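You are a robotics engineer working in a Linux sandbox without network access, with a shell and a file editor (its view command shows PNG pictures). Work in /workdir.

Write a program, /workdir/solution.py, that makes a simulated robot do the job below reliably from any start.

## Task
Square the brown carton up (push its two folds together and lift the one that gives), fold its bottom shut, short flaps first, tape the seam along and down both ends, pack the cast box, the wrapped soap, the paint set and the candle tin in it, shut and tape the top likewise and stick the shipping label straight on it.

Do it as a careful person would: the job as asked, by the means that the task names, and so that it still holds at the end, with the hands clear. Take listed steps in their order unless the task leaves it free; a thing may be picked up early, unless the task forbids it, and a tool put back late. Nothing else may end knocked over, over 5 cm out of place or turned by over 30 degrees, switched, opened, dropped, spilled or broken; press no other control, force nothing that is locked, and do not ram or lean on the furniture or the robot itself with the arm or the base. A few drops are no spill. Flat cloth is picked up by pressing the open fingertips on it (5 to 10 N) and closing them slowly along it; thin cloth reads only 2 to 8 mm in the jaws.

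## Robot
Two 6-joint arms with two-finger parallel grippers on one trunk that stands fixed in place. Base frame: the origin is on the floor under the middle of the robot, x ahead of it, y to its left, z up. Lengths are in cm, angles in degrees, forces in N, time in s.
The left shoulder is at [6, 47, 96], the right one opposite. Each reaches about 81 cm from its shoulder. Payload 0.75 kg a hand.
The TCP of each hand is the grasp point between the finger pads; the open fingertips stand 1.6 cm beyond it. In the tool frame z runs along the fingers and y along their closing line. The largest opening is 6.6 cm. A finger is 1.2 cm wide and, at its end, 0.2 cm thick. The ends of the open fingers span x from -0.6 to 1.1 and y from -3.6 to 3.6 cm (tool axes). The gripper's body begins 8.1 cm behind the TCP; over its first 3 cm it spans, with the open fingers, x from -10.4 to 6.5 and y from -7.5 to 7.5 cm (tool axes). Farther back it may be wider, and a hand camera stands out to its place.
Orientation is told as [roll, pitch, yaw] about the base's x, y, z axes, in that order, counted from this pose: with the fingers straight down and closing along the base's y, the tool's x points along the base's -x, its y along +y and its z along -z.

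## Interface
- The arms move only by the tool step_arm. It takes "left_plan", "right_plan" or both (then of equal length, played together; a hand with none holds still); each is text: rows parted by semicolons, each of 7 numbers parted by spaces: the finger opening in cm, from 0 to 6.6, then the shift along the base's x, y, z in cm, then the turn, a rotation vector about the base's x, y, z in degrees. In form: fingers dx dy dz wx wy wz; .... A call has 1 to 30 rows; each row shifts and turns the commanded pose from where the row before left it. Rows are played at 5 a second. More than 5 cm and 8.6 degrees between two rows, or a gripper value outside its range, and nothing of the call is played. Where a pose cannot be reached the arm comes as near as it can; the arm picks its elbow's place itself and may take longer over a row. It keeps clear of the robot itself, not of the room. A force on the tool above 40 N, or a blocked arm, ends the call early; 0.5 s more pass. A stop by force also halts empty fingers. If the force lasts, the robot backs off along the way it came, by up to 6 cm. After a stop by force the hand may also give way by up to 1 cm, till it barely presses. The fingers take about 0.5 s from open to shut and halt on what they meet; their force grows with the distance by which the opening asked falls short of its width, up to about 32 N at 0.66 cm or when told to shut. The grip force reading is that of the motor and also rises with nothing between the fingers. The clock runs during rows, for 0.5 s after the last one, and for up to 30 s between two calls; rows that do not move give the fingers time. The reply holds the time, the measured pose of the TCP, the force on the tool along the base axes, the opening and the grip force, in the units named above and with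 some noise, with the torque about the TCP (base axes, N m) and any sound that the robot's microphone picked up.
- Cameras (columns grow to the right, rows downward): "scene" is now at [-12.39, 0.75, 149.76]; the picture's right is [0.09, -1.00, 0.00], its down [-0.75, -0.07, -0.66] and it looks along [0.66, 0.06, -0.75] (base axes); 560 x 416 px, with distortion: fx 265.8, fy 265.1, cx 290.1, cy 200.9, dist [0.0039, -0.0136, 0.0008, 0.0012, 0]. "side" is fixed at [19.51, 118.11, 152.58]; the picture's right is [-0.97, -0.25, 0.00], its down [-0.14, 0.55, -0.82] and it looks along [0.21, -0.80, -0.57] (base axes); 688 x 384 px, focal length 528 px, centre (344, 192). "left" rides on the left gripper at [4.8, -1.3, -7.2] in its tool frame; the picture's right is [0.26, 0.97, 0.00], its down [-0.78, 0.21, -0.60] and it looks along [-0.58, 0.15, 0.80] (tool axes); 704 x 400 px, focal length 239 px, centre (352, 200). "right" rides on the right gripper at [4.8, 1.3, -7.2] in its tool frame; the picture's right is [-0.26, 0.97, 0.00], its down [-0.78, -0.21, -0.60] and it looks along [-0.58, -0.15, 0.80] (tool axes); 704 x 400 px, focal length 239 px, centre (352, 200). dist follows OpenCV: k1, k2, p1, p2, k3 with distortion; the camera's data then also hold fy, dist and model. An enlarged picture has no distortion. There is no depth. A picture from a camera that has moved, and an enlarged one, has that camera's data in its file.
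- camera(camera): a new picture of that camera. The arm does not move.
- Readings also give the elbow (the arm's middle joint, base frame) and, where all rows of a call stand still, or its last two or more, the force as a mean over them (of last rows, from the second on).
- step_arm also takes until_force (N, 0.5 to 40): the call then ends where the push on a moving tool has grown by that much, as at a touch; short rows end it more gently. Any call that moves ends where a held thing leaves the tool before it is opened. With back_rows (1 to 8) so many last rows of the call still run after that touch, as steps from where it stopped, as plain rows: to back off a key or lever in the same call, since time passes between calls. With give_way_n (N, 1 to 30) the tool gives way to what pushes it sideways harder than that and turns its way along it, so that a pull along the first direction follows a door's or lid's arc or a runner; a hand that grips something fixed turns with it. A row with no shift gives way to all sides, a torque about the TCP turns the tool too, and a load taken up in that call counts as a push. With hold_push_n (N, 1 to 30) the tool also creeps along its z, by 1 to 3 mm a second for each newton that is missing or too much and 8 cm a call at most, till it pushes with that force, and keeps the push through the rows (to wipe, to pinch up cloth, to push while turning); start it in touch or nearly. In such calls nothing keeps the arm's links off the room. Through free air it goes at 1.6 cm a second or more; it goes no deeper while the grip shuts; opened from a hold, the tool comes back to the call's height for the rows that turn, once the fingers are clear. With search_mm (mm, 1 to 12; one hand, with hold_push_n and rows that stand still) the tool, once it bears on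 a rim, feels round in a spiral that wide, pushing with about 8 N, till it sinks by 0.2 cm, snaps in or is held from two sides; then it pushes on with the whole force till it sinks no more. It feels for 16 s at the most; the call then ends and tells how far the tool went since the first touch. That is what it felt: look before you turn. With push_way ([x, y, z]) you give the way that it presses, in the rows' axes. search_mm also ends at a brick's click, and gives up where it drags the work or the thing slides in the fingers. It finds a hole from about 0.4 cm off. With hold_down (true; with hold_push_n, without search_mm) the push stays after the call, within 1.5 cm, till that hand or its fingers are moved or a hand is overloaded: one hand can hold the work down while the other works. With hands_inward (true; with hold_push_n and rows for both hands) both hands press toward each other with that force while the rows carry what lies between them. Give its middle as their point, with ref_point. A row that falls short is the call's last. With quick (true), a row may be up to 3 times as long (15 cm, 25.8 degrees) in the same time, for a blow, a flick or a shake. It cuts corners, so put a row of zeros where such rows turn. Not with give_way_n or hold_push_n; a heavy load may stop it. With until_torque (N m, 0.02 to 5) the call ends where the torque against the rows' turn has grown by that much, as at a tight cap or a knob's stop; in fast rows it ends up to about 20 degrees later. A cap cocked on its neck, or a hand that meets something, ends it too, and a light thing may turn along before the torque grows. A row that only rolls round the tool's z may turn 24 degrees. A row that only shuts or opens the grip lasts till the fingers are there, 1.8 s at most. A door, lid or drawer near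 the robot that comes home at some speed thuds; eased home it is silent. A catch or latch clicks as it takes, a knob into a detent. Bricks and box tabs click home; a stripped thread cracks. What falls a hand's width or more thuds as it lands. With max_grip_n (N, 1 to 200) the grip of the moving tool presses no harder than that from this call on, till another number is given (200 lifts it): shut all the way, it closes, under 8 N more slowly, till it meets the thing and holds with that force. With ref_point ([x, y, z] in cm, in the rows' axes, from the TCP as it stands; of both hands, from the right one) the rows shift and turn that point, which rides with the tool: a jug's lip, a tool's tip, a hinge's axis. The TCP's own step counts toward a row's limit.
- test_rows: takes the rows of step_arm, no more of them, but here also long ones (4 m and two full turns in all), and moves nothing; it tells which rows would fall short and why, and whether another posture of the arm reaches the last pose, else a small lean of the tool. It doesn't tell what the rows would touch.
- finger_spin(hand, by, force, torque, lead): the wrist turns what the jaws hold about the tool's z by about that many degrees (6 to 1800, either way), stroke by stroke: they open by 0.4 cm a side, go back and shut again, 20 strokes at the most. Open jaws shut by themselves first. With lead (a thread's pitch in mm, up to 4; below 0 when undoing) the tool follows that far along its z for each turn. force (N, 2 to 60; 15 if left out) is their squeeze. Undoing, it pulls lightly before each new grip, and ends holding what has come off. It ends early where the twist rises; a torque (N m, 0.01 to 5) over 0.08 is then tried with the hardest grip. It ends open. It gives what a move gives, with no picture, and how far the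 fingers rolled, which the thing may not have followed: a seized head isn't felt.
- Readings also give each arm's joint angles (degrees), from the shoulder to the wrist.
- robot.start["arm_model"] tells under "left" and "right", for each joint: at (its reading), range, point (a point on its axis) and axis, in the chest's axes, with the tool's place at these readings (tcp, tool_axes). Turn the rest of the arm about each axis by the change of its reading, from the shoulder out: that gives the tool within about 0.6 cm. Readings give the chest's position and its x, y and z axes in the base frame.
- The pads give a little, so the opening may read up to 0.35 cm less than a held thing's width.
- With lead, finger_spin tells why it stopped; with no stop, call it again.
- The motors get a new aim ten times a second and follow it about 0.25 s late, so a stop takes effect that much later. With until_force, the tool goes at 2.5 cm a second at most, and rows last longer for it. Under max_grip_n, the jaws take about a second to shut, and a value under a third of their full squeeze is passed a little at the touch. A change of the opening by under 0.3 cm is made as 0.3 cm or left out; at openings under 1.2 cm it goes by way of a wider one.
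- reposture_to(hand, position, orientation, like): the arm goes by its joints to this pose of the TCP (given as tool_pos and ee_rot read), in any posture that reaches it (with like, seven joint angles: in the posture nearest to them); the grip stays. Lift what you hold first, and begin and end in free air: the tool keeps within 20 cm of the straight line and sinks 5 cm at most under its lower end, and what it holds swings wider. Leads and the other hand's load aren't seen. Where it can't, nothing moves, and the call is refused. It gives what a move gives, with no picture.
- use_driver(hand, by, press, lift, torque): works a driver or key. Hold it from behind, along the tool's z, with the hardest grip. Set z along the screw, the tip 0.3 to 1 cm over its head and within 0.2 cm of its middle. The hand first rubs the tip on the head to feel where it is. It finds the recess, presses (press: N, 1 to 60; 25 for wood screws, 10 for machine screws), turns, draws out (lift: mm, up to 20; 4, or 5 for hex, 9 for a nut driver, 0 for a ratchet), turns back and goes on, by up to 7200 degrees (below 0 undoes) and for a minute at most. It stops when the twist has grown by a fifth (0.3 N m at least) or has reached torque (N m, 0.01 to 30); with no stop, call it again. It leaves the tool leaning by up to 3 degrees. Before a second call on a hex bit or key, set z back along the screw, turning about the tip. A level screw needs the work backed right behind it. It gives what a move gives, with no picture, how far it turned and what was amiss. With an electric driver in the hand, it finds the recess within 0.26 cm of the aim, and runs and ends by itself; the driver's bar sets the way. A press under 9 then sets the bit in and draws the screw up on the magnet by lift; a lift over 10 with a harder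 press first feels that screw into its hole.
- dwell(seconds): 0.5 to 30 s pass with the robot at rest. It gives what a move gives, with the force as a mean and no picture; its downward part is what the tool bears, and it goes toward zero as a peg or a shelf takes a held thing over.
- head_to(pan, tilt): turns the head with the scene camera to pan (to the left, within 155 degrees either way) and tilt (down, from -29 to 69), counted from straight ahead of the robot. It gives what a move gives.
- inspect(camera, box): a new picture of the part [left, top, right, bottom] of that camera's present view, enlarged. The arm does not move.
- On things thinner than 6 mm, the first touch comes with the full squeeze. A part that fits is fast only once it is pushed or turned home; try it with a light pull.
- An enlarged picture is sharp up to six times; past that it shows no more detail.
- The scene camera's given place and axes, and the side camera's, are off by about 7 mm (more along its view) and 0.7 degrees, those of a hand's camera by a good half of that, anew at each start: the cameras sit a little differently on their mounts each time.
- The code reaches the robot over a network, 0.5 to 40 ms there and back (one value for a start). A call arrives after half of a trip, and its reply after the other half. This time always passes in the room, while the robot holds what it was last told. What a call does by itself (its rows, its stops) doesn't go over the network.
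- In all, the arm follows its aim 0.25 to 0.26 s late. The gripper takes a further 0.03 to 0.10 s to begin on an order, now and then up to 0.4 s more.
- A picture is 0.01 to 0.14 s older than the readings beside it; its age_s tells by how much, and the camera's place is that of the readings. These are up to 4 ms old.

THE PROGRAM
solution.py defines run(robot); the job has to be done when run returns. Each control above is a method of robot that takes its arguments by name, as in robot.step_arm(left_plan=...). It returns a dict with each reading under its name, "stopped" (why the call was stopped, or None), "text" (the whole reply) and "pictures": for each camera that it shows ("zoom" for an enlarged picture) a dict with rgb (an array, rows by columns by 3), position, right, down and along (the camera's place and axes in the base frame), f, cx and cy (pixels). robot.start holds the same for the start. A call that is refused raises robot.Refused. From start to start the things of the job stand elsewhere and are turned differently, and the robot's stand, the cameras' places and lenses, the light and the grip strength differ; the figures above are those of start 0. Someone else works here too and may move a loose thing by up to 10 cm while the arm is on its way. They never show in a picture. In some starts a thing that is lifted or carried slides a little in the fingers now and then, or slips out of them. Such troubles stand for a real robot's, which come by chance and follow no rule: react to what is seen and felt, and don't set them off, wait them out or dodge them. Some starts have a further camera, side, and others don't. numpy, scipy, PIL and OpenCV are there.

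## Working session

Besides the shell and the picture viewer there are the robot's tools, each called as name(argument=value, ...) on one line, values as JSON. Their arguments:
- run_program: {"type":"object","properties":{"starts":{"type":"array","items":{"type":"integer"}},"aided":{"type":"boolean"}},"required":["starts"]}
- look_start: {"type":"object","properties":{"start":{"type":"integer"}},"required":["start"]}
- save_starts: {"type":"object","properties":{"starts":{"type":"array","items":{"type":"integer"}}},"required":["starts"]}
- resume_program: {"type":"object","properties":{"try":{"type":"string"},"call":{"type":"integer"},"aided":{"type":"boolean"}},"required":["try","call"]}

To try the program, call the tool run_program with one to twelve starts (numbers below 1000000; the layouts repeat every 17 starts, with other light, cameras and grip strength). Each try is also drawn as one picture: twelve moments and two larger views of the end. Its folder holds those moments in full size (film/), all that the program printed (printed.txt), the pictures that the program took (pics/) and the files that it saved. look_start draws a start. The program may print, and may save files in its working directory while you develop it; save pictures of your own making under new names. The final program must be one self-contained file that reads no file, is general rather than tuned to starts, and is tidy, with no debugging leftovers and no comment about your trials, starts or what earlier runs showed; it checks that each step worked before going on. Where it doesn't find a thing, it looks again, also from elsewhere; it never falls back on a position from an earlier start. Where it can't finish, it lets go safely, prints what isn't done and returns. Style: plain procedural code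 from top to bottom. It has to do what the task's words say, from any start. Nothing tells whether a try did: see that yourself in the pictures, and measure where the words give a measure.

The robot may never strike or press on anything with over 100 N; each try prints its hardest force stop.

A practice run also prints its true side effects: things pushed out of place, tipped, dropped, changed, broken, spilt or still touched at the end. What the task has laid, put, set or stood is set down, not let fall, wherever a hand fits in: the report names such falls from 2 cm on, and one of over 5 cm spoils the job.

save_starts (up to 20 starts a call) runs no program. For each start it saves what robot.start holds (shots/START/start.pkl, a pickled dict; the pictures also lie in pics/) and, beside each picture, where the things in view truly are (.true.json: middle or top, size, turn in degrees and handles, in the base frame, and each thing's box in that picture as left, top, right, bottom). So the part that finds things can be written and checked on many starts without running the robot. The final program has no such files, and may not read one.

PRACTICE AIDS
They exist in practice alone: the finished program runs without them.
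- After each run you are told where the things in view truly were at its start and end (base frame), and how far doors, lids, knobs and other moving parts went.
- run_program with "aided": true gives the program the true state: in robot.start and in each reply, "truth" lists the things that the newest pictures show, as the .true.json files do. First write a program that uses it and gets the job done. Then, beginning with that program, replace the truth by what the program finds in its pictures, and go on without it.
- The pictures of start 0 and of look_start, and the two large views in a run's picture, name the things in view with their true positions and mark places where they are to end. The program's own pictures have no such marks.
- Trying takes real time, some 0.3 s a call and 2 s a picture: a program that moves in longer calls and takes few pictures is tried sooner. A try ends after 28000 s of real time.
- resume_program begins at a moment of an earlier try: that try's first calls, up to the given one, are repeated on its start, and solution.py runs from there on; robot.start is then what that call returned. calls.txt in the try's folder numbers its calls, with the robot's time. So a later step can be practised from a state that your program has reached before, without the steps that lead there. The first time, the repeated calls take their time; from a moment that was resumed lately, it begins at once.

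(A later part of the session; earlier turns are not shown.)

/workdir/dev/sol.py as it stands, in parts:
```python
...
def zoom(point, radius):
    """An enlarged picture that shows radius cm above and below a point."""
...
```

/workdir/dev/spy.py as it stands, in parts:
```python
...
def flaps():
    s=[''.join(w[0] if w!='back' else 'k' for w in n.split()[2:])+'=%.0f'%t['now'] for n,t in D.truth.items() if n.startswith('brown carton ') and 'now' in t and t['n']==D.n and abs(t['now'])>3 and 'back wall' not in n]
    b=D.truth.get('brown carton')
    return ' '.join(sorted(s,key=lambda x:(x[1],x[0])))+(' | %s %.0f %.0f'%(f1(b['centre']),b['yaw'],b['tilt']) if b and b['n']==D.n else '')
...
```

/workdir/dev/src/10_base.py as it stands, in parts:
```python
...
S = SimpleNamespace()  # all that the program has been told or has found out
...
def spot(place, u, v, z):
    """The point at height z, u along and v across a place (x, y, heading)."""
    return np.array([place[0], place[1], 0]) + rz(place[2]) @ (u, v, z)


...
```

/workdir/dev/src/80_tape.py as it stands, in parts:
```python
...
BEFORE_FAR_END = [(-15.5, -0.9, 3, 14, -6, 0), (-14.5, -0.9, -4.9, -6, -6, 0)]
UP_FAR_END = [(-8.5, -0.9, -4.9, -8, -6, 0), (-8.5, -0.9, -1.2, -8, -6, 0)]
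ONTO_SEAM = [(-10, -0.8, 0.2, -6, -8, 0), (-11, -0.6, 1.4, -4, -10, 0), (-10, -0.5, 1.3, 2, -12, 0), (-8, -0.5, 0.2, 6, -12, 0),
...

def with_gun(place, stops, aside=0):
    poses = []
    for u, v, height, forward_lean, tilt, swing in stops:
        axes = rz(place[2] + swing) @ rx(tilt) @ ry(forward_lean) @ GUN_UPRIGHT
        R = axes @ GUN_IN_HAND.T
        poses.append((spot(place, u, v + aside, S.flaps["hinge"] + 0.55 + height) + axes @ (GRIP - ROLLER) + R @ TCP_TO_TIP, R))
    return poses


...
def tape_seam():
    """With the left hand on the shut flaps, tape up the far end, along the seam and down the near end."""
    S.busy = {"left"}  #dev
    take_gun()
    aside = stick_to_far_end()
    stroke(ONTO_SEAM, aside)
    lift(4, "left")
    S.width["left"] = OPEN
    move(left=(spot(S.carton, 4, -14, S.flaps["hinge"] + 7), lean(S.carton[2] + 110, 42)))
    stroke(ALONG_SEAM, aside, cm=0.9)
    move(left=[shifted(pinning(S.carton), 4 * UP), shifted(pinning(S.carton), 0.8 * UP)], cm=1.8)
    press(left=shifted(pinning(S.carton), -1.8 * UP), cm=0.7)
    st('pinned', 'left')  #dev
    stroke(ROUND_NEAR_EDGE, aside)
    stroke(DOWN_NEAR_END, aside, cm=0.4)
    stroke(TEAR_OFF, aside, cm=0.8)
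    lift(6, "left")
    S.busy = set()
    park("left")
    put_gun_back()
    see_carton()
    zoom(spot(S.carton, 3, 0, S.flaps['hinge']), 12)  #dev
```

```bash
cd /workdir; cat dev/src/20_camera.py dev/src/30_cal.py dev/src/40_see.py
```

```text
# ---------------------------------------------------------------- the head camera
def corrected(picture, error=None):
    """The picture with its camera's place and axes as they truly are."""
    error = S.camera_error if error is None else error
    axes = turn(error[3:]) @ np.column_stack([picture["right"], picture["down"], picture["along"]])
    return dict(picture, eye=picture["position"] + error[:3], axes=axes)


def project(picture, points):
    local = (np.atleast_2d(points) - picture["eye"]) @ picture["axes"]
    return local[:, :2] / local[:, 2:] * picture["f"] + (picture["cx"], picture["cy"])


def on_level(picture, pixels, z):
    flat = (np.atleast_2d(pixels) - (picture["cx"], picture["cy"])) / picture["f"]
    rays = np.column_stack([flat, np.ones(len(flat))]) @ picture["axes"].T
    return picture["eye"] + rays * ((z - picture["eye"][2]) / rays[:, 2:])


def zoom(point, radius):
    """An enlarged picture that shows radius cm above and below a point."""
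    view = corrected(S.view)
    rows, columns = S.view_size
    u, v = project(view, point)[0]
    high = min(view["f"] * radius / ((point - view["eye"]) @ view["axes"][:, 2]), rows / 2 - 1)
    wide = high * columns / rows
    u, v = np.clip(u, wide, columns - wide), np.clip(v, high, rows - high)
    box = [int(u - wide), int(v - high), int(u + wide), int(v + high)]
    return corrected(ask("inspect", camera="scene", box=box)["pictures"]["zoom"])


def aim_head(pan, tilt):
    ask("head_to", pan=pan, tilt=tilt)
    picture = ask("camera", camera="scene")["pictures"]["scene"]
    S.view_size = picture["rgb"].shape[:2]
    S.view = {name: value for name, value in picture.items() if name != "rgb"}


def begin(robot):
    S.robot, S.heard, S.places, S.taken, S.flaps, S.busy = robot, "", {}, set(), {}, set()
    S.reply = {name: value for name, value in robot.start.items() if name != "pictures"}
    S.zero, S.lag = ({h: np.zeros(6) for h in HANDS} for _ in range(2))
    S.goal, S.aim, S.width, S.load = {}, {}, {h: OPEN for h in HANDS}, {h: [] for h in HANDS}
    S.camera_error, S.table_tone = np.zeros(6), np.array([-0.08, -0.18, 5.25])
    S.blocks = dict(ROOM, unknown=((40, 0, 0), 200, 200, TABLE + 8), behind=((83, 0, 0), 20, 100, 125.0))
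    for h in HANDS:
        anchor(h)
    aim_head(0, 42)


# ---------------------------------------------------------------- matching arms and camera
SHOW_POSES = [((27, 9, 87), -140, 50, -150), ((34, 12, 112), -70, 0, -150), ((46, 8, 90), -80, 20, -120),
              ((26, 8, 86), -100, 40, 0), ((43, 9, 86), -130, 40, 0), ((48, 38, 112), 80, 90, -150),
              ((33, 17, 113), -70, 50, 60), ((35, 41, 112), -60, 10, -120)]
FINGER = np.vstack([grid((-0.4, 0.6), (3.3, 3.45), (0,)), grid((-1.55, 1.2), (3.62, 4.8), (-3,))])
ONES = np.ones(3, np.float32)


def slopes(picture, blur=1.0):
    """How the logarithm of each colour changes to the right and downward."""
    image = cv2.GaussianBlur(np.log(picture["rgb"].astype(np.float32) + 20), (0, 0), blur)
    return np.gradient(image, axis=1), np.gradient(image, axis=0)


def finger_shift(picture, pose, sides, cm):
    """The shift in pixels, within so many cm, that lays the outlines of open fingers best on the picture's edges."""
    radius = int(cm * picture["f"] / np.linalg.norm(pose[0] - picture["eye"]))
    right, down = slopes(picture)
    margin, fit = 300, np.zeros((2 * radius + 1,) * 2)
    for side in sides:
        corners = project(picture, pose[0] + FINGER * (1, side, 1) @ pose[1].T)
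        hull = cv2.convexHull(corners.astype(np.float32), returnPoints=False)[:, 0]
        for a, b in zip(hull, np.roll(hull, -1)):
            if min(a, b) < 4:
                along = corners[b] - corners[a]
                length = np.linalg.norm(along)
                slope = right * np.float32(along[1] / length) - down * np.float32(along[0] / length)
                edge = np.pad(np.tanh(5 * np.sqrt(slope**2 @ ONES) + 2.5 * slope @ ONES), margin)
                for t in np.arange(0.5, length, 1.5) / length:
                    weight = 1 if max(a, b) > 3 else 3
                    fit += weight * cv2.getRectSubPix(edge, fit.shape, tuple(corners[a] + along * t + margin))
    return np.array(cv2.minMaxLoc(fit)[3]) - radius


def finger_end(pose, side):
    return pose[0] + pose[1] @ (FINGER[:4].mean(axis=0) * (1, side, 1))


def arm_pose(errors, h, q):
    return forward(h, q + (errors[6:12] if h == "left" else errors[12:]))


def sight_fingers(shots, errors, groups, cm):
    sightings = []
    for h, q, picture in shots:
        picture, pose = corrected(picture, errors[:6]), arm_pose(errors, h, q)
        for sides in groups:
            shift = finger_shift(picture, pose, sides, cm)
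            sightings += [(h, q, picture, side, project(picture, finger_end(pose, side))[0] + shift) for side in sides]
    return sightings


def fingertip_misses(errors, sightings):
    """How far (cm) each seen fingertip lies from where these joint and camera errors put it."""
    misses = []
    for h, q, picture, side, pixel in sightings:
        picture, end = corrected(picture, errors[:6]), finger_end(arm_pose(errors, h, q), side)
        misses.append((project(picture, end)[0] - pixel) * np.linalg.norm(end - picture["eye"]) / picture["f"])
    return np.array(misses)


def solve_errors(sightings, errors):
    usual = np.array([1, 0.7, 1, 0.7, 0.7, 0.7] + [1.2, 0.3, 0.5, 3, 1.5, 2] * 2)
    for scale in (0.6, 0.15):
        errors = least_squares(lambda e: np.r_[fingertip_misses(e, sightings).ravel(), 0.1 * e / usual],
                               errors, loss="cauchy", f_scale=scale, ftol=1e-4).x
    return errors, np.linalg.norm(fingertip_misses(errors, sightings), axis=1)


def calibrate():
    """Show the fingertips to the head camera to learn how far joint readings and camera mount are off."""
    shots, errors = [], np.zeros(18)
    for point, heading, dip, roll in SHOW_POSES:
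        travel(**{h: (np.array(point) * (1.0, s, 1), lean(s * heading, dip, s * roll)) for h, s in SIDE.items()})
        shots += [(h, read_joints(h), zoom(where(h)[0], 8.5)) for h in HANDS]
    for groups, cm in (([(1, -1)], 5), ([(1,), (-1,)], 1.2)):
        errors, misses = solve_errors(sight_fingers(shots, errors, groups, cm), errors)
    log('cal', errors, 'miss', np.median(misses).round(2), np.sort(misses)[-4:])  #dev
    if np.median(misses) > 0.3:
        raise Trouble("the fingertips are not seen well enough")
    S.camera_error, S.zero = errors[:6], {"left": errors[6:12], "right": errors[12:]}
    park()


# ---------------------------------------------------------------- finding things
COLOURS = {  # logarithms of red to green, blue to green and brightness, each against those of the table top
    "table": [(0, 0, 0), (-0.02, -0.05, -0.4), (-0.03, -0.08, -0.8)],
    "white": [(0.09, 0.15, 0.3), (0.05, 0.13, 0.05), (0.11, 0.04, -0.3)],
    "pink": [(0.13, 0.22, 0.05), (0.27, 0.2, 0.1), (0.43, 0.17, -0.4)],
    "yellow": [(0.12, -0.39, 0.2), (0.06, -0.25, 0.05), (0.23, -0.69, -0.6)],
    "green": [(-0.27, -0.24, -0.5), (-0.2, -0.15, -0.1)],
    "brown": [(0.34, -0.17, 0), (0.16, -0.15, 0), (0.33, -0.24, -0.6), (0.35, -0.25, -1.2)],
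    "orange": [(0.43, -0.48, -0.6), (0.38, -0.45, -0.1), (0.65, -0.4, -0.5)],
    "red": [(0.85, 0, -0.9), (1.05, 0, -0.7), (0.7, 0.05, -0.5)],
    "dark": [(0.08, 0.08, -1.0), (0.07, 0.17, -0.7), (0.12, 0.1, -1.6), (0.22, -0.15, -2.0)]}
MISTAKEN = {"pink": "white", "yellow": "brown", "orange": "yellow", "brown": "orange"}  # what glare makes of a colour


def cuboid(length, width, bottom, top, u=0, v=0):
    return grid((u - length / 2, u + length / 2), (v - width / 2, v + width / 2), (bottom, top))


def drum(radius, bottom, top, u=0, v=0):
    return np.array([(u + radius * np.cos(a), v + radius * np.sin(a), z)
                     for a in np.arange(24) * np.pi / 12 for z in (bottom, top)])


GOODS = {"wrapped soap": (7.8, 5.2, 2.6), "paint set": (9.2, 3.4, 3.2), "cast box": (8.4, 5.4, 3.0),
         "candle tin": (5.4, 5.4, 3.7)}
SHAPES = {  # a shape is a list of convex parts, each with its colour
    name: [(colour, cuboid(*GOODS[name][:2], z, TABLE + GOODS[name][2])) for z in (TABLE, TABLE + GOODS[name][2])]
    for name, colour in (("wrapped soap", "pink"), ("paint set", "yellow"), ("cast box", "white"))}
SHAPES["candle tin"] = [("white", drum(2.25, 77.7, 77.7)), ("green", drum(2.7, TABLE, 77.7))]
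SHAPES["feeder"] = [("white", cuboid(11.4, 7.6, 81.5, 81.5, u=-2.6)), ("dark", cuboid(11.6, 11.8, TABLE, 81.4))]
SHAPES["tape gun"] = [("red", drum(3.7, 79.5, 79.5, 3.8, 0.75)), ("orange", drum(5.45, 74.4, 79.3, 3.8, 0.75)),
                      ("red", cuboid(13, 2.1, 75.3, 78.5, -8.8, -1.72))]
FOOTPRINTS = {name: [(0, 0, *size)] for name, size in GOODS.items()}  # u, v, length, width, height
FOOTPRINTS["feeder"] = [(0, 0, 12, 11.8, 7.5), (-6, 0, 4.6, 7.6, 7.5)]
FOOTPRINTS["tape gun"] = [(3.8, 0.75, 10.4, 10.4, 5.8), (-8.8, -1.72, 13, 2.4, 4.6), (11.5, -3.5, 7.6, 5.6, 5.6)]
CUBE = cuboid(6, 6, -3, 3)


def view(point, radius):
    """An enlarged picture with its colours named; what the robot itself hides has no name."""
    picture = zoom(np.array(point, float), radius)
    image = np.log(cv2.GaussianBlur(picture["rgb"].astype(np.float32), (0, 0), 1) + 8)
    tones = np.dstack([image[..., 0] - image[..., 1], image[..., 2] - image[..., 1], image[..., 1]])
    greenish = tones[(tones[..., 1] < -0.08) & (tones[..., 2] > 4.4)]
    if len(greenish) > 1000:
        greenish = greenish[greenish[:, 0] < np.percentile(greenish[:, 0], 10) + 0.05]
        if np.median(greenish[:, 0]) < 0.03:
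            S.table_tone = np.median(greenish, axis=0)
    names, samples = zip(*[(i, tone) for i, kind in enumerate(COLOURS.values()) for tone in kind])
    weights = np.float32([1, 1, 0.22])
    gaps = [((tones - np.float32(S.table_tone + tone)) * weights) ** 2 @ ONES for tone in samples]
    picture["colours"] = np.array(names, np.uint8)[np.argmin(gaps, axis=0)]
    picture["bare"] = cv2.morphologyEx(np.uint8(picture["colours"] == 0) & (tones[..., 2] > S.table_tone[2] - 0.6),
                                       cv2.MORPH_OPEN, np.ones((5, 5)))
    picture["slopes"] = slopes(picture)
    hide(picture, grid((-5, 17.9), (-65, 65), (83,)))
    for h in HANDS:
        points = hand_points(where(h), opening(h))
        forearm = np.vstack([backed(where(h), 21)[0] + CUBE, S.reply[h + "_elbow"] + CUBE])
        for part in (points[:16][0::2], points[:16][1::2], points[16:], forearm):
            hide(picture, part)
    return picture


def outline(picture, points):
    return cv2.convexHull(np.float32(project(picture, points)))[:, 0]


def hide(picture, points):
    cv2.fillConvexPoly(picture["colours"], np.int32(outline(picture, points)), 255)


def placed(points, place):
    return points @ rz(place[2]).T + (place[0], place[1], 0)


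def pixels_at(picture, points, places):
    """Where points of a shape appear for each of many places: two tables, of columns and of rows."""
    u, v, z = points.T
    terms = np.column_stack([*cos_sin(places[:, 2]), places[:, :2], np.ones(len(places))]).astype(np.float32)
    local = [terms @ np.float32([a[0] * u + a[1] * v, a[1] * u - a[0] * v, a[0] + 0 * u, a[1] + 0 * u,
                                 a[2] * z - a @ picture["eye"]]) for a in picture["axes"].T]
    return [local[i] / local[2] * np.float32(picture["f"]) + np.float32(picture[c]) for i, c in enumerate(("cx", "cy"))]


def inner_points(picture, shape, place):
    """For each part, points in it that no earlier part of another colour covers."""
    parts = []
    for i, (colour, corners) in enumerate(shape):
        points = np.random.default_rng(0).dirichlet(np.full(len(corners), 1.2 / len(corners)), 80) @ corners
        points += 0.06 * (corners.mean(axis=0) - points)
        for other, cover in shape[:i]:
            if other != colour:
                points = points[depth_in(picture, placed(cover, place), placed(points, place)) < 0]
        parts.append((colour, points))
    return parts


def rim_points(picture, shape, place):
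    """Points just inside and just outside a brown shape's outline."""
    points, ways = edge_points(picture, shape, place, inner=False)
    points, ways = placed(points[::3], place), ways[::3]
    pixels, scale = project(picture, points), picture["f"] / np.linalg.norm(points[0] - picture["eye"])
    rims = [np.vstack([on_level(picture, pixels + ways * scale * side * cm, points[:, 2:]) for cm in (0.5, 1.6)])
            for side in (-1, 1)]
    return [(colour, (rim - spot(place, 0, 0, 0)) @ rz(place[2])) for colour, rim in zip(("brown", None), rims)]


def depth_in(picture, corners, points):
    """How many pixels deep points appear inside the outline of a part."""
    hull = outline(picture, corners)
    return np.array([cv2.pointPolygonTest(hull, tuple(pixel), True) for pixel in project(picture, points)])


def colour_fit(picture, parts, places):
    """For each place, the share of a shape's points with the right colour; hidden ones count a little."""
    shares = []
    for colour, points in parts:
        seen = cv2.remap(picture["colours"], *pixels_at(picture, points, places), cv2.INTER_NEAREST, borderValue=255)
        worth = np.full(256, 0.4, np.float32)
        worth[:len(COLOURS)] = [name != "brown" if colour is None else (name == colour) + 0.5 * (name == MISTAKEN.get(colour))
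                                for name in COLOURS]
        shares.append(worth[seen].mean(axis=1))
    return np.mean(shares, axis=0)


def edge_points(picture, shape, place, inner=True):
    """Points along the outlines of a shape's parts, with the way across the outline in the picture."""
    points, ways = [], []
    for i, (_, corners) in enumerate(shape):
        pixels = project(picture, placed(corners, place))
        hull = cv2.convexHull(np.float32(pixels), returnPoints=False)[:, 0]
        for a, b in zip(hull, np.roll(hull, -1)):
            along = pixels[b] - pixels[a]
            count = int(np.linalg.norm(along) / 5) + 1
            line = np.linspace(corners[a], corners[b], 2 * count + 1)[1::2]
            for _, other in [] if inner else shape[:i] + shape[i + 1:]:
                line = line[depth_in(picture, placed(other, place), placed(line, place)) < 1] if len(line) else line
            points += list(line)
            ways += [np.array([along[1], -along[0]]) / (np.linalg.norm(along) + 1e-6)] * len(line)
    return np.array(points), np.float32(ways)


def edge_fit(picture, points, ways, places):
    """For each place, how sharply the picture changes across these outline points."""
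    pixels = pixels_at(picture, points, places)
    right, down = (cv2.remap(slope, *pixels, cv2.INTER_LINEAR) for slope in picture["slopes"])
    slope = right * ways[:, :1] + down * ways[:, 1:]
    tint = slope - (slope @ ONES)[..., None] / 3
    shown = cv2.remap(picture["colours"], *pixels, cv2.INTER_NEAREST, borderValue=255) != 255
    return np.where(shown, np.tanh(4 * np.sqrt(slope**2 @ ONES) + 12 * np.sqrt(tint**2 @ ONES)), 0.2).mean(axis=1)


def around(place, cm, step, degrees, turn_step):
    shifts, turns = np.arange(-cm, cm + 0.001, step), np.arange(-degrees, degrees + 0.001, turn_step)
    return np.stack(np.meshgrid(shifts, shifts, turns), axis=-1).reshape(-1, 3) + place


def best_of(places, fit):
    return places[np.argmax(np.concatenate([fit(part) for part in np.array_split(places, len(places) // 4000 + 1)]))]


def locate(picture, shape, near, cm, degrees):
    """The place, within so many cm and degrees of one, at which a shape fits the picture, and how well (0 to 1)."""
    place, inner = np.array(near, float), shape[0][0] != "brown"
    size = np.ptp(np.vstack([corners for _, corners in shape])[:, :2], axis=0).max()
    samples, stride = (inner_points, 12) if inner else (rim_points, 5)
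    for span in ((cm, max(1, cm / 14), degrees, min(stride, degrees / 2) + 1e-6), (1.5, 0.5, min(stride, degrees), stride / 4)):
        parts = samples(picture, shape, place)
        place = best_of(around(place, *span), lambda places: colour_fit(picture, parts, places))
    twist = min(70 / size, degrees / 2)
    for step, count in ((0.2, 5), (0.06, 3)):
        points, ways = edge_points(picture, shape, place, inner)
        place = best_of(around(place, step * count, step, step * count * twist, step * twist + 1e-6),
                        lambda places: edge_fit(picture, points, ways, places) + 0.5 * colour_fit(picture, parts, places))
    return place, colour_fit(picture, samples(picture, shape, place), place[None])[0]


def look_over_table():
    """Find the near edge of the table and the foot of the leaflet's board."""
    picture = view((50, -8, TABLE), 36)
    xs = np.arange(20, 90, 0.5)
    ys = np.arange(-50, 30, 0.5)
    pixels = pixels_at(picture, grid((0,), ys, (TABLE,)), grid(xs, (0,), (0,)))
    bare = cv2.remap(picture["bare"], *pixels, cv2.INTER_NEAREST).mean(axis=1)
    board = np.isin(cv2.remap(picture["colours"], *pixels, cv2.INTER_NEAREST), (1, 2))
    edge = xs[np.argmax(bare > 0.08)]
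    row = np.argmax((board.mean(axis=1) > 0.3) & (xs > edge + 30) | (xs == xs[-1]))
    foot, middle = xs[row] - 1, np.median(ys[board[row:row + 4].any(axis=0)]) if board[row].any() else 0
    for i, top in enumerate((80, 86, 92, 101)):
        S.blocks["leaflet", i] = ((foot + 20 + 3.8 * i, middle, 0), 20, 25, top)
    S.table_x = (edge if edge > 24 else 18, foot)
    log('table', S.table_x, middle, D.truth.get('leaflet', {}).get('centre'))  #dev


def note(name, place):
    S.places[name] = place
    for i, (u, v, length, width, height) in enumerate(FOOTPRINTS[name]):
        S.blocks[name, i] = ((*spot(place, u, v, 0)[:2], place[2]), length / 2, width / 2, TABLE + height)


def forget(name):
    S.places.pop(name, None)
    S.blocks = {key: block for key, block in S.blocks.items() if key[0] != name}


LYING = {"feeder": (1, 0, 60), "tape gun": (-1, 30, 60), "paint set": (-1, 0, 90), "candle tin": (1, 0, 0),
         "wrapped soap": (1, 0, 90), "cast box": (1, 0, 90)}  # side of the table, usual heading and its range


def survey(side):
    """Find all that lies on one side of the table; tells what is missing."""
    middle, missing = np.mean(S.table_x), []
    picture = view((middle + 1, 30 * side - 6, TABLE + 2), 27)
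    table = cv2.convexHull(cv2.findNonZero(picture["bare"]))
    for name, (on_side, heading, degrees) in LYING.items():
        if on_side == side and name not in S.taken:
            if name == "cast box":
                picture["colours"][cv2.fillConvexPoly(0 * picture["bare"], table, 1) == 0] = 255
                hide(picture, grid((S.table_x[1], 95), (-60, 60), (TABLE,)))
            place, fit = locate(picture, SHAPES[name], (middle, 30 * side - 6, heading), 30, degrees)
            log('  saw', name, place, round(float(fit), 2), true_error(name, place))  #dev
            if fit < 0.55:
                missing.append(name)
                continue
            note(name, place)
            for _, corners in SHAPES[name]:
                hide(picture, placed(corners, place))
    return missing


def survey_again(side):
    """Survey a side, and where something is missing once more with the hands parked."""
    missing = survey(side)
    if missing:
        park()
        missing = survey(side)
    if set(missing) - set(S.places):
        raise Trouble("I do not find the " + ", ".join(missing))


def look_again(name):
    """Find a thing anew, first near its last place; tells whether it has been moved."""
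    before = S.places[name]
    for cm, degrees in ((2, 8), (12, 40)):
        place, fit = locate(view(spot(before, 0, 0, TABLE + 2), 7 + cm + 8 * (name == "tape gun")), SHAPES[name], before, cm, degrees)
        log('  again', name, place, true_error(name, place), '%.2f' % fit)  #dev
        if fit > 0.6:
            note(name, place)
            return
    park()
    survey_again(LYING[name][0])


def come_to(name, poses_at):
    """Bring a hand to a pose at a thing; it is looked at before and after, as it may be moved meanwhile."""
    look_again(name)
    travel(**poses_at(S.places[name]))
```

```bash
cd /workdir; cat dev/src/50_plan.py dev/src/60_square.py; cat dev/world.py; cat /tmp/p1.py /tmp/p2.py
```

```text
# ---------------------------------------------------------------- choosing where to work
def slack(steps, least=-99, **widths):
    """The least room (cm) that hands in these steps, each {hand: pose}, leave to things and to the ends of reach."""
    blocks, room = [block for key, block in S.blocks.items() if key not in ("table", "carton")], 99
    for step in steps:
        for h, pose in step.items():
            room = min(room, reach(h, pose) / 4)
            if room > least:
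                room = min(room, clearance(hand_points(pose, widths.get(h, OPEN), S.load[h]), blocks))
            if room <= least:
                return room
    return room


def floor_room(points, places):
    """The least room (cm) around points of the carton in these places."""
    blocks = [block for key, block in S.blocks.items() if key not in ("table", "carton", "deck")]
    points = np.vstack([placed(points, place) for place in places])
    high = points[points[:, 2] > TABLE + 2]
    return min(clearance(points, blocks), clearance(high, [ROOM["deck"]]) - 1 if len(high) else 99)


def sheet(length, width, zs, v=0):
    return grid(np.linspace(-length / 2, length / 2, 9), v + np.linspace(-width / 2, width / 2, int(width / 2.6) + 2), zs)


def choose(options, room_of, enough=2.0):
    """Of (cost, option) pairs the cheapest one with enough room, or else a cheap one with much."""
    best, best_worth = None, -99
    for cost, option in sorted(options, key=lambda pair: pair[0]):
        if enough - cost <= best_worth:
            break
        worth = min(room_of(option, best_worth + cost), enough) - cost
        if worth > best_worth:
            best, best_worth, room = option, worth, worth + cost
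    log('  chose', best, 'room %.1f' % room)  #dev
    return best, room


def least_of(least, *rooms):
    """The least value of some functions, but no more of them called than it takes to fall under a bound."""
    room = 99
    for measure in rooms:
        room = min(room, measure())
        if room <= least:
            break
    return room


def places_near(place, headings):
    """Places all over the middle of the table, with a cost for the way there."""
    spots = grid(np.arange(S.table_x[0] + 9, min(S.table_x[1] - 8, 52), 1.5), np.arange(-24, 14, 1.5), headings)
    return [(0.03 * np.hypot(*(p - place)[:2]) + 0.004 * abs(p[2] - place[2]), p) for p in spots]


# ---------------------------------------------------------------- squaring the carton up
HALF_LENGTH, HALF_WIDTH, HALF_HEIGHT, FLAP = 11.1, 7.65, 4.8, 7.4
FLAT = sheet(24.4, 37.2, (TABLE + 0.5,), v=-7.5)
TUBE = sheet(24.4, 22.6, (TABLE + 0.5, TABLE + 8))
OVERHANG = np.array([(u, side * (11.3 + d), TABLE + d) for u in np.linspace(-12, 12, 7) for d in (2, 4, 7) for side in (1, -1)])


def across(place, v):
    return np.r_[spot(place, 0, v, 0)[:2], place[2]]


def tube_shape(angle):
    """The lying carton, its side walls risen by an angle."""
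    c, s = cos_sin(angle)
    return [("brown", np.vstack([cuboid(24.4, 22.3, TABLE, TABLE), cuboid(24.4, 22.3, *[TABLE + 0.3 + 15.1 * s] * 2, v=-15 * c)]))]


def see_tube(near, cm, degrees):
    """Find the lying carton; tells the angle at which its side walls stand."""
    picture = view(spot(near, 0, -5, TABLE + 5), 19 + cm)
    fits = []
    for angle in (2, *range(10, 50, 4), *range(50, 99, 8)):
        place, fit = locate(picture, tube_shape(angle), near, cm, degrees)
        sharpness = edge_fit(picture, *edge_points(picture, tube_shape(angle), place, False), place[None])[0]
        fits.append((fit + sharpness, fit, angle, place))
    _, fit, angle, place = max(fits, key=lambda found: found[0])
    log('  tube', angle, true_error('flat carton', place), '%.2f' % fit, flaps())  #dev
    if fit < 0.75:
        raise Trouble("I do not find the carton")
    c, s = cos_sin(angle)
    S.carton, S.blocks["carton"] = place, (across(place, -7.5 * c), 12.3, 11.3 + 7.5 * c, TABLE + 1 + 15.1 * s)
    return angle


def at_left_fold(place, dip=68, gap=0):
    return spot(place, 1.6, 11.4 + gap, TABLE + 0.6 * cos_sin(dip)[0]), lean(min(place[2] - 90, -92), dip)


def under_right_fold(place, angle, gap=0):
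    c, s = cos_sin(angle)
    radius = np.interp(angle, (0, 20), (14.4, 13.9))
    return (spot(place, 0, -11.3 - radius * c - 1.6 * gap, TABLE + 0.25 + radius * s),
            lean(place[2] + 90, np.interp(angle, (30, 75), (60, 47))))


def astride_right_fold(place, angle, gap=0):
    """One finger behind the upper edge of the side wall; the other comes down on the upper wall."""
    c, s = cos_sin(angle)
    radius, dip = np.interp(angle, (55, 80), (15.4, 14.5)), np.interp(angle, (35, 60), (55, 74))
    R = lean(place[2] + 90, dip, 90)
    v = -11.3 - radius * c + 1.85 / np.tan(np.radians(max(dip, angle))) - 2.6 * gap
    return spot(place, 0, v, TABLE - 1.45 + radius * s) + R[:, 1] * OPEN / 2, R


def side_flaps(place, dip, tipped, out=0):
    """The hands on the tube's two near side flaps, with the tube tipped toward standing."""
    c, s = cos_sin(tipped)
    z = TABLE + 22.6 * s + 11.3 * c + min(2.2, tipped / 7)
    return {h: backed((spot(place, 3.65 * s - 10.4 * c, HALF_LENGTH * SIDE[h], z), lean(place[2], dip)), out) for h in HANDS}


def to_side_flaps(place):
    return [raised(side_flaps(place, 32, 0, out), up) for out, up in ((4.5, 2.5), (3.5, 0.3), (0, 0))]


def dragging(place, h):
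    return {h: (spot(place, 0, -7.5 + 3 * SIDE[h], TABLE + 0.6), lean(place[2] + 45 * SIDE[h], 90))}


def plan_squaring(may_drag):
    """Where to drag the flat carton, and where to steer it while its walls rise."""
    def room_of(option, least):
        flat, tube = option
        return least_of(least, lambda: flat[0] - S.table_x[0] - 7, lambda: floor_room(TUBE, [tube]) + 0.5,
                        lambda: floor_room(FLAT, np.linspace(S.carton, flat, 5)[1:]) + 1 if flat is not S.carton else 9,
                        lambda: floor_room(OVERHANG, [tube]) + 1,
                        lambda: slack([{"left": at_left_fold(flat, gap=1), "right": under_right_fold(flat, 0, 1)},
                                       {"left": at_left_fold(tube, 41), "right": astride_right_fold(tube, 136)},
                                       {"left": at_left_fold(tube, 54), "right": astride_right_fold(tube, 28, 1)}], least, left=0),
                        lambda: slack(to_side_flaps(across(tube, 6)), least),
                        lambda: max(slack([dragging(p, h) for p in (S.carton, flat)]) for h in HANDS) + 1)

    flats = [(0, S.carton)] + [(cost + 0.6, place) for cost, place in places_near(S.carton, (S.carton[2],))
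                               if may_drag and np.hypot(*(place - S.carton)[:2]) > 2]
    steers = [(0.015 * abs(slide) + 0.008 * abs(by), slide, by) for slide in (0, 3, 6, 9, 12) for by in {0, round(5 - S.carton[2])}]
    return choose([(cost + more, (flat, across(flat, -slide) + (0, 0, by))) for cost, flat in flats
                   for more, slide, by in steers], room_of, 1.2)[0]


def drag_flat_carton(place):
    h = max(HANDS, key=lambda h: slack([dragging(p, h) for p in (S.carton, place)]))
    start, end = dragging(S.carton, h)[h], dragging(place, h)[h]
    way = (end[0] - start[0]) / np.linalg.norm(end[0] - start[0])
    S.width[h] = OPEN
    if travel(**{h: shifted(start, 5 * UP)}) and move(**{h: shifted(start, 1.5 * UP)}) and press(**{h: start}, cm=0.5):
        st('on', h)  #dev
        press(**{h: shifted(end, 0.5 * way)}, cm=1, hold_push_n=10)
    st('dragged', h)  #dev
    lift(4, h)


def raise_walls(place, tube, risen, right_hand):
    """Push the folds together and take the right one up till the side walls stand; the left hand must end low."""
    dip = 41 if slack([{"left": at_left_fold(place, 41, 1)}], left=0) > 0.5 else 68
    start = {"left": at_left_fold(place, dip, 1), "right": right_hand(place, risen, 1)}
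    S.width.update(left=0, right=OPEN)
    if not (travel(**raised(start, 6)) and move(**raised(start, 1)) and press(**start, cm=0.35)):
        return False
    st('down')  #dev
    table = {h: np.clip(1.3 * behind(h)[2] + 0.1, 0, 0.8) * UP for h in HANDS}
    steps = [(place, dip, angle) for angle in np.linspace(risen, max(risen, 56), 9)]
    steps += [(p, dip, max(risen, 56)) for p in np.linspace(place, tube, 4)] + [(tube, 41, a) for a in (62, 70, 78, 86, 94)]
    left = [shifted(at_left_fold(p, d), table["left"]) for p, d, _ in steps]
    right = [shifted(right_hand(p, a), table["right"] * (a < 10)) for p, _, a in steps]
    return (press(*[shifted(start[h], table[h]) for h in HANDS]) and press(left[0], right[0], cm=0.5)
            and (st('in') or 1)  #dev
            and press(left, right, cm=1.1, degrees=4) and np.linalg.norm(behind("right")) < 2.4)


def fold_walls_over(tube):
    """Fold the side walls as far as they go, as they spring back by half a right angle; tells where the tube is left."""
    def room_of(place, least):
        return least_of(least, lambda: floor_room(OVERHANG, [place]) + 1, lambda: floor_room(TUBE, [place]) + 0.5,
                        lambda: slack([{"right": astride_right_fold(place, 136)}] + to_side_flaps(place), least) - 0.5)

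    press(left=[shifted(backed(S.goal["left"], cm), up * UP) for cm, up in ((3, 0.5), (9, 3), (18, 16))], cm=2.2)
    st('left', 'right')  #dev
    if press(right=[astride_right_fold(tube, angle) for angle in range(96, 137, 5)], cm=1):
        st('136', 'right')  #dev
        tube = choose([(0.03 * abs(tube[1] + v + 4), across(tube, v)) for v in range(0, 13, 2)], room_of, 1.2)[0]
        press(right=shifted(astride_right_fold(tube, 136), 0.3 * UP), cm=0.8)
        ask("dwell", seconds=9)
        press(right=[shifted(astride_right_fold(tube, angle), up * UP) for angle, up in
                     ((130, 0.8), (120, 1), (110, 1), (100, 1.2), (92, 1.4), (88, 3))], cm=1.3)
    return tube


def square_up():
    near, cm, degrees, drags = (np.mean(S.table_x) - 4, -3, 10), 18, 40, 0
    for _ in range(5):
        angle = see_tube(near, cm, degrees)
        if angle > 70:
            return
        near, tube = plan_squaring(angle < 8 and drags < 2)
        if near is not S.carton:
            drag_flat_carton(near)
            drags += 1
        else:
            right_hand = astride_right_fold if angle > 16 else under_right_fold
            risen = raise_walls(near, tube, angle * (angle > 16), right_hand)
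            st('risen', *HANDS)  #dev
            if risen and angle > 16:
                tube = fold_walls_over(tube)
            elif where("right")[0][2] > TABLE + 10:
                press(right=[shifted(right_hand(tube, a, (90 - a) / 60), 0.5 * UP) for a in range(84, 23, -10)], cm=1.5)
            near, S.blocks["carton"] = tube, (across(tube, -4), 12.3, 17, TABLE + 15.6)
        back_off({h: rz(near[2]) @ (0, 2 * SIDE[h], 4) for h in HANDS if where(h)[0][2] < 92})
        park()
        cm, degrees = 13, 30
    raise Trouble("the carton does not square up")


def standing_up(place, dip, count):
    return [side_flaps(S.carton + (place - S.carton) * t, min(dip, 32 + 90 * t), 90 * t) for t in np.linspace(0, 1, count + 1)[1:]]


def plan_standing():
    def room_of(option, least):
        place, dip = option
        return least_of(least, lambda: place[0] - S.table_x[0] - 8.5, lambda: slack(standing_up(place, dip, 5)[::-1], least),
                        lambda: floor_room(sheet(15.6, 22.6, (TABLE + 0.5, TABLE + 8)), [place]))

    return choose([(cost + 0.02 * (110 - dip), (place, dip)) for cost, place in places_near(S.carton, (0, 10, 20, 30))
                   for dip in (110, 95, 80)], room_of, 1.5)[0]


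def stand_on_end():
    """Take the tube by two flaps and stand it up, the bottom end on top."""
    for _ in range(3):
        place, dip = plan_standing()
        S.width.update(left=4.5, right=4.5)
        way = to_side_flaps(S.carton)
        if travel(**way[0]) and move(**per_hand(way[1:]), cm=1.5):
            jaws(force=14, left=0, right=0)
            st('gripped')  #dev
            if min(opening(h) for h in HANDS) > 0.12:
                break
        jaws(left=4.5, right=4.5)
        move(**way[0])
        park()
        see_tube(S.carton, 13, 30)
    else:
        raise Trouble("I cannot take hold of the carton")
    press(**per_hand(standing_up(place, dip, 20)), cm=1.6, degrees=4.8)
    press(**raised(side_flaps(place, dip, 90), -2.2), cm=0.6)
    st('stood')  #dev
    jaws(left=3.5, right=3.5)
    move(**{h: (S.goal[h][0] + 6 * UP, lean(place[2], dip - 15)) for h in HANDS})
    note_carton(place + (0, 0, 90), hinge=BOTTOM_UP, short=0, left=0, right=0)
    park()


"""true layouts for offline planning"""
import sys,pickle,glob,time; sys.path.insert(0,'/workdir/dev')
import sol; from sol import *; from spy import load
np.set_printoptions(precision=1,suppress=True,linewidth=190)
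N={'feeder':'label feeder','tape gun':'red tape gun'}
def truths():
    try: return pickle.load(open('/workdir/dev/truths.pkl','rb'))
    except OSError: pass
    from layouts import things
    T={s:dict(things(s)) for s in range(17)}
    for f in glob.glob('/workdir/runs/06[34]_*/my/*survey*.pkl'): T[int(f.split('start')[1].split('/')[0])%17].update(pickle.load(open(f,'rb'))['truth'])
    pickle.dump(T,open('/workdir/dev/truths.pkl','wb')); return T
def setup(s):
    T=truths()[s]
    if s==16: T={'label feeder':dict(centre=[52,28],yaw=-90),'red tape gun':dict(centre=[48,-42],yaw=30),**T}
    pass; S.zero={h:np.zeros(6) for h in HANDS}; S.load={h:[] for h in HANDS}; S.places={}; S.taken=set(); S.blocks=dict(ROOM); S.width={h:OPEN for h in HANDS}
    for n in LYING:
        t=T.get(N.get(n,n))
        if t: note(n,np.r_[t['centre'][:2],t['yaw']+90*(n=='feeder')])
        else: print('no',n)
    foot=T['leaflet']['centre'][0]-10.5 if 'leaflet' in T else 62+14*(s==0); S.table_x=(32 if s==0 else 18,foot); S.blocks.update({('leaflet',i):((foot+20+3.8*i,T['leaflet']['centre'][1] if 'leaflet' in T else T['brown carton']['centre'][1]-5,0),20,25,top) for i,top in enumerate((80,86,92,101))})
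    t=T['brown carton']; S.carton=np.r_[t['centre'][:2],t['yaw']+90]
_c=sol.choose; ROOMS=[]
def ch(*a):
    r=_c(*a); ROOMS.append(r[1]); return r
sol.choose=ch
def why(steps,tag=''):
    for i,st in enumerate(steps):
        for h,pose in st.items():
            pts=hand_points(pose,OPEN,S.load[h]); c={k:clearance(pts,[b]) for k,b in S.blocks.items() if k not in('table','carton')}; k=min(c,key=c.get)
            q=inverse(h,pose); r=reach(h,pose)
            if c[k]<1.5 or r<6: print('    ',tag,i,h,'reach %.0f'%r,q.round(0) if r<6 else '',k,'%.1f'%c[k])
def whyf(points,places,tag=''):
    P=np.vstack([placed(points,p) for p in places]); c={k:clearance(P,[b]) for k,b in S.blocks.items() if k not in('table','carton')}; print('    ',tag,{k:round(float(v),1) for k,v in c.items() if v<2})
import sys; sys.path.insert(0,'/workdir/dev')
from world import *
sol.press=lambda *a,**k: True; sol.ask=lambda *a,**k: None; S.goal={'left':PARKED['left']}
for s in range(17):
    setup(s); t0=time.time(); c=S.carton
    flat,tube=plan_squaring(True); r=ROOMS[-1]
    S.carton=fold_walls_over(tube); r2=ROOMS[-1]; place,dip=plan_standing()
    print(s,c,'|',flat-c,tube,'%.1f'%r,'|',S.carton,'%.1f'%r2,'| stand',place,dip,'%.1f'%ROOMS[-1],'t %.1f'%(time.time()-t0))
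    if ROOMS[-1]<0.8: why(to_side_flaps(S.carton)+standing_up(place,dip,5)); whyf(sheet(15.6, 22.6, (TABLE + 0.5, TABLE + 8)), [place])
import sys; sys.path.insert(0,'/workdir/dev')
from world import *
for s in range(17):
  setup(s); S.carton=np.array([33+8*(s==0),-4-8*(s in(10,15)),100.]); out=[]
  for hinge in (BOTTOM_UP,UPRIGHT):
    S.flaps=dict(hinge=hinge,short=0,left=0,right=0); t=time.time()
    if hinge==UPRIGHT:
        for n in GOODS: forget(n)
    p,r=sol.choose([(0.3*c,p) for c,p in places_near(S.carton,range(145,176,5))],lambda p,l:least_of(l,lambda:closing_room(p,l),lambda:way_room(p,l)))
    out+=[p,'room %.1f (f%.1f t%.1f w%.1f) %.1fs'%(r,folding_room(p,-99),taping_room(p,-99),way_room(p,-99),time.time()-t)]
  print(s,*out)
```

```bash
cd /workdir; cat lg; cut -c1-150 runs/077_start147/log.txt | sed 's/; the commanded pose.*//' | head -60
```

```text
#!/bin/bash
# lg [grep -v pattern]: logs of the newest run number
n=$(ls runs | tail -1 | cut -c1-3); for d in runs/${n}_*; do echo "#### $d"; grep -v "${1:-zzzz}" $d/log.txt | cut -c1-${2:-170}; done
103 == 6 tape  t=229 wall=0
104   again tape gun [ 44.21 -37.5   16.2 ]  0.68
109 gun r e(-0.1,-0.1,-0.1) F(2,0,8) w2.3 fbf=91 kbf=90 lbf=98 rbf=104 lw=91 | (32.2,-10.6,86.4) -20 90
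110 lifted true (-30.6,26.1,-7.4) -kin (-0.0,-0.8,0.3) dR (-0,-2,1) T-0.04 C (-0.2,0.1,0.4) 
114 pre true (-14.5,-0.5,-5.0) -kin (0.4,0.2,-0.1) dR (1,-1,1) T0.08 C (-0.2,0.1,0.4) 
115 (-8.5,-0.9,-4.9,-8,-6,0) true (-12.5,0.1,-6.6) -kin (-2.1,0.4,-0.8) dR (-2,-1,8) T0.84 C (-0.2,0.1,0.4) 
116   ! stroke<stick_to_far_end  ['heard: rip']
116 (-8.5,-0.9,-1.2,-8,-6,0) true (-12.7,0.4,-2.8) -kin (-2.4,1.1,-0.8) dR (-6,-3,8) T0.75 C (-0.2,0.1,0.4) r
117 (-10,-0.8,0.2,-6,-8,0) true (-12.6,0.7,-1.6) -kin (-1.9,1.3,-0.8) dR (-7,-3,7) T0.16 C (-0.2,0.1,0.4) 
118 (-11,-0.6,1.4,-4,-10,0) true (-12.4,-0.2,-0.1) -kin (-1.1,0.4,-0.7) dR (-1,-1,5) T-0.10 C (-0.2,0.1,0.4) 
119 (-10,-0.5,1.3,2,-12,0) true (-11.8,-0.1,0.7) -kin (-1.2,0.6,-0.5) dR (-3,-1,5) T0.09 C (-0.2,0.1,0.4) 
120   ! stroke<tape_seam  ['heard: rip']
120 (-8,-0.5,0.2,6,-12,0) true (-11.7,-0.0,0.7) -kin (-2.1,0.7,-0.3) dR (-5,-1,7) T0.54 C (-0.2,0.1,0.4) r
121   ! stroke<tape_seam  ['heard: rip']
121 (-4,-0.5,0.2,10,-12,0) true (-6.7,0.9,1.2) -kin (-2.1,2.0,-0.3) dR (-10,-5,6) T0.13 C (-0.2,0.1,0.4) rr
124   ! stroke<tape_seam  ['heard: rip, rip']
124 (8.5,-0.7,0.2,32,-12,0) true (7.4,0.9,1.2) -kin (-1.2,2.1,0.2) dR (-8,-4,4) T-0.21 C (-0.2,0.1,0.4) rr
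126 pinned l e(-0.4,-0.6,1.5) F(3,-2,14) fbf=91 kbf=90 lbf=98 rbf=102 lw=91 rw=91 | (32.1,-10.9,86.4) -20 90
127   ! stroke<tape_seam  ['heard: snap']
127 (11,-0.9,0.8,45,-10,1) true (10.7,0.6,1.2) -kin (-0.4,2.2,-0.1) dR (-6,-4,1) T-0.30 C (-0.3,-0.1,0.4) s
128 (12.3,-1.1,1.2,58,-5,2) true (12.8,0.4,0.8) -kin (0.4,2.3,-0.6) dR (-3,-4,-2) T-0.47 C (-0.3,-0.1,0.4) s
129 (13.2,-1.3,1,75,0,3) true (13.3,0.2,0.8) -kin (0.1,2.2,-0.3) dR (-3,-4,-2) T-0.51 C (-0.3,-0.1,0.4) s
130   ! stroke<tape_seam  ['heard: rip']
130 (9.8,-1.6,0.8,75,0,3) true (12.1,0.2,0.7) -kin (0.4,2.9,-0.7) dR (-2,-7,-3) T-0.28 C (0.5,-0.5,1.4) r
131 (9.8,-1.6,-2.2,75,0,3) true (12.1,0.3,0.6) -kin (0.1,3.8,0.6) dR (-1,-9,1) T0.29 C (1.0,-0.7,2.4) r
132 (14,-1.6,-2,72,0,3) true (15.7,0.5,-1.6) -kin (0.2,3.5,0.1) dR (-0,-9,-0) T-0.37 C (1.1,-0.7,2.4) 
133 (15,-1,0.6,50,0,3) true (17.1,0.3,-0.0) -kin (0.7,2.7,-0.4) dR (-1,-6,-2) T-0.21 C (1.1,-0.7,2.4) 
134 (15,-1,6,40,0,0) true (17.3,-0.6,5.5) -kin (0.9,2.0,-0.6) dR (-2,-4,-2) T-0.29 C (1.1,-0.7,2.4) 
137   ! travel<put_gun_back  ['heard: snap']
143   carton [ 36.42  -4.14 162.13] [0.26 0.08 0.13] 0.95  | (33.8,-11.5,86.4) -18 90
144 == END t=328 wall=154  | (33.8,-11.5,86.4) -18 90
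```

```bash
cd /workdir; python3 - <<'E'
import re
f='dev/src/80_tape.py'; s=open(f).read()
a=s.index('UP_FAR_END = '); b=s.index('\n\ndef with_gun')
s=s[:a]+'''UP_FAR_END = [(-8.5, -0.9, -4.9, -8, -6, 0), (-8.5, -0.9, 1, -8, -6, 0)]
ONTO_SEAM = [(-10.3, -0.7, 2.3, -4, -10, 0), (-9.5, -0.5, 2.2, 2, -12, 0), (-9.3, -0.5, 0.1, 6, -12, 0), (-4, -0.6, 0.1, 8, -12, 0)]
ALONG_SEAM = [(3, -0.9, 0.1, 10, -12, 0), (10.5, -0.9, 0.1, 10, -12, 0)]
ROUND_NEAR_EDGE = [(11.5, -0.9, 0.1, 12, -12, 0), (12.3, -1.1, 1.2, 40, -8, 1), (13.2, -1.3, 1, 75, 0, 3)]
DOWN_NEAR_END = [(12.8, -1.6, -1.4, 75, 0, 3), (9.8, -1.6, -1.4, 75, 0, 3), (9.8, -1.6, -4.2, 75, 0, 3)]
TEAR_OFF = [(14, -1.6, -4, 72, 0, 3), (15, -1, 0.6, 50, 0, 3), (15, -1, 6, 40, 0, 0)]
'''+s[b:]
s=s.replace("    zoom(spot(S.carton, 3, 0, S.flaps['hinge']), 12)  #dev","    zoom(spot(S.carton, 3, 0, S.flaps['hinge']), 12)  #dev")
open(f,'w').write(s)
E
./build 073_start147 6
```

```text
try 073_start147 call 103
```

resume_program(try="073_start147", call=103, aided=true)

```text
start 147: the program ran to its end; ended at 332 s after 42 calls; force stops 0; side effects: none; picture: runs/078_start147/film.png
truly, at the start (base frame, cm): brown carton middle [36.7, 6.3, 74.2], turned -86.0 degrees; cast box middle [25.5, 25.1, 75.5], turned -113.0 degrees; brown carton inside top [32.5, 6.0, 81.8], turned -86.0 degrees; wrapped soap middle [35.7, 46.4, 75.3], turned -97.0 degrees; paint set middle [23.5, -31.2, 75.6], turned -77.0 degrees; candle tin middle [42.9, 34.3, 75.8], turned 36.0 degrees; shipping label middle [55.2, 29.6, 81.5], turned -72.0 degrees; brown carton front bottom flap middle [28.1, 5.6, 74.2], turned to 0.0 degrees (shut 90.0, open 0.0); brown carton left bottom flap middle [28.2, 9.2, 74.8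], turned to 0.0 degrees (shut 90.0, open 0.0); brown carton back bottom flap middle [29.2, -9.3, 75.1], turned to 0.0 degrees (shut 90.0, open 0.0); brown carton left wall middle [36.4, 9.8, 74.8], turned to 2.0 degrees (shut 90.0, open 0.0); brown carton back wall middle [37.8, -8.6, 75.1], turned to 178.0 degrees (shut 90.0, open 0.0); brown carton front top flap middle [45.3, 7.0, 74.2], turned to 0.0 degrees (shut 90.0, open 0.0); brown carton left top flap middle [44.6, 10.5, 74.8], turned to 0.0 degrees (shut 90.0, open 0.0); brown carton back top flap middle [46.4, -8.0, 75.1], turned to 0.0 degrees (shut 90.0, open 0.0); label feeder middle [57.6, 30.4, 77.7], turned -72.0 degrees
truly, at the end (base frame, cm): brown carton middle [32.2, -10.9, 86.4], turned -20.0 degrees; cast box middle [25.5, 25.1, 75.5], turned -113.0 degrees; brown carton inside top [34.8, -3.6, 90.6], turned -20.0 degrees; wrapped soap middle [35.7, 46.4, 75.3], turned -97.0 degrees; paint set middle [23.5, -31.2, 75.6], turned -77.0 degrees; candle tin middle [42.9, 34.3, 75.8], turned 36.0 degrees; shipping label middle [55.2, 29.6, 81.5], turned -72.0 degrees; red tape gun middle [43.9, -38.8, 76.9], turned 27.0 degrees; candle jar middle [36.0, -80.5, 77.0], turned -90.0 degrees; candle jar middle [45.5, -80.5, 77.0], turned -90.0 degrees
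truly, parts that move: brown carton front bottom flap turns from 90 (shut) to 0 (open) degrees: 0 at the start, 0 to 91 on the way, 90.8 at the end; brown carton left bottom flap turns from 90 (shut) to 0 (open) degrees: 0 at the start, 0 to 97.8 on the way, 97.7 at the end; brown carton back bottom flap turns from 90 (shut) to 0 (open) degrees: 0 at the start, 0 to 89.9 on the way, 89.9 at the end; brown carton left wall turns from 90 (shut) to 0 (open) degrees: 2 at the start, 2 to 91.1 on the way, 91 at the end; brown carton back wall turns from 90 (shut) to 0 (open) degrees: 178 at the start, 88.9 to 178 on the way, 89 at the end; brown carton front top flap turns from 90 (shut) to 0 (open) degrees: 0 at the start, 0 to 2.1 on the way, 2.1 at the end; brown carton left top flap turns from 90 (shut) to 0 (open) degrees: 0 at the start, 0 to 0 on the way, -0 at the end; brown carton back top flap turns from 90 (shut) to 0 (open) degrees: 0 at the start, -0.7 to 1.1 on the way, -0.6 at the end
```

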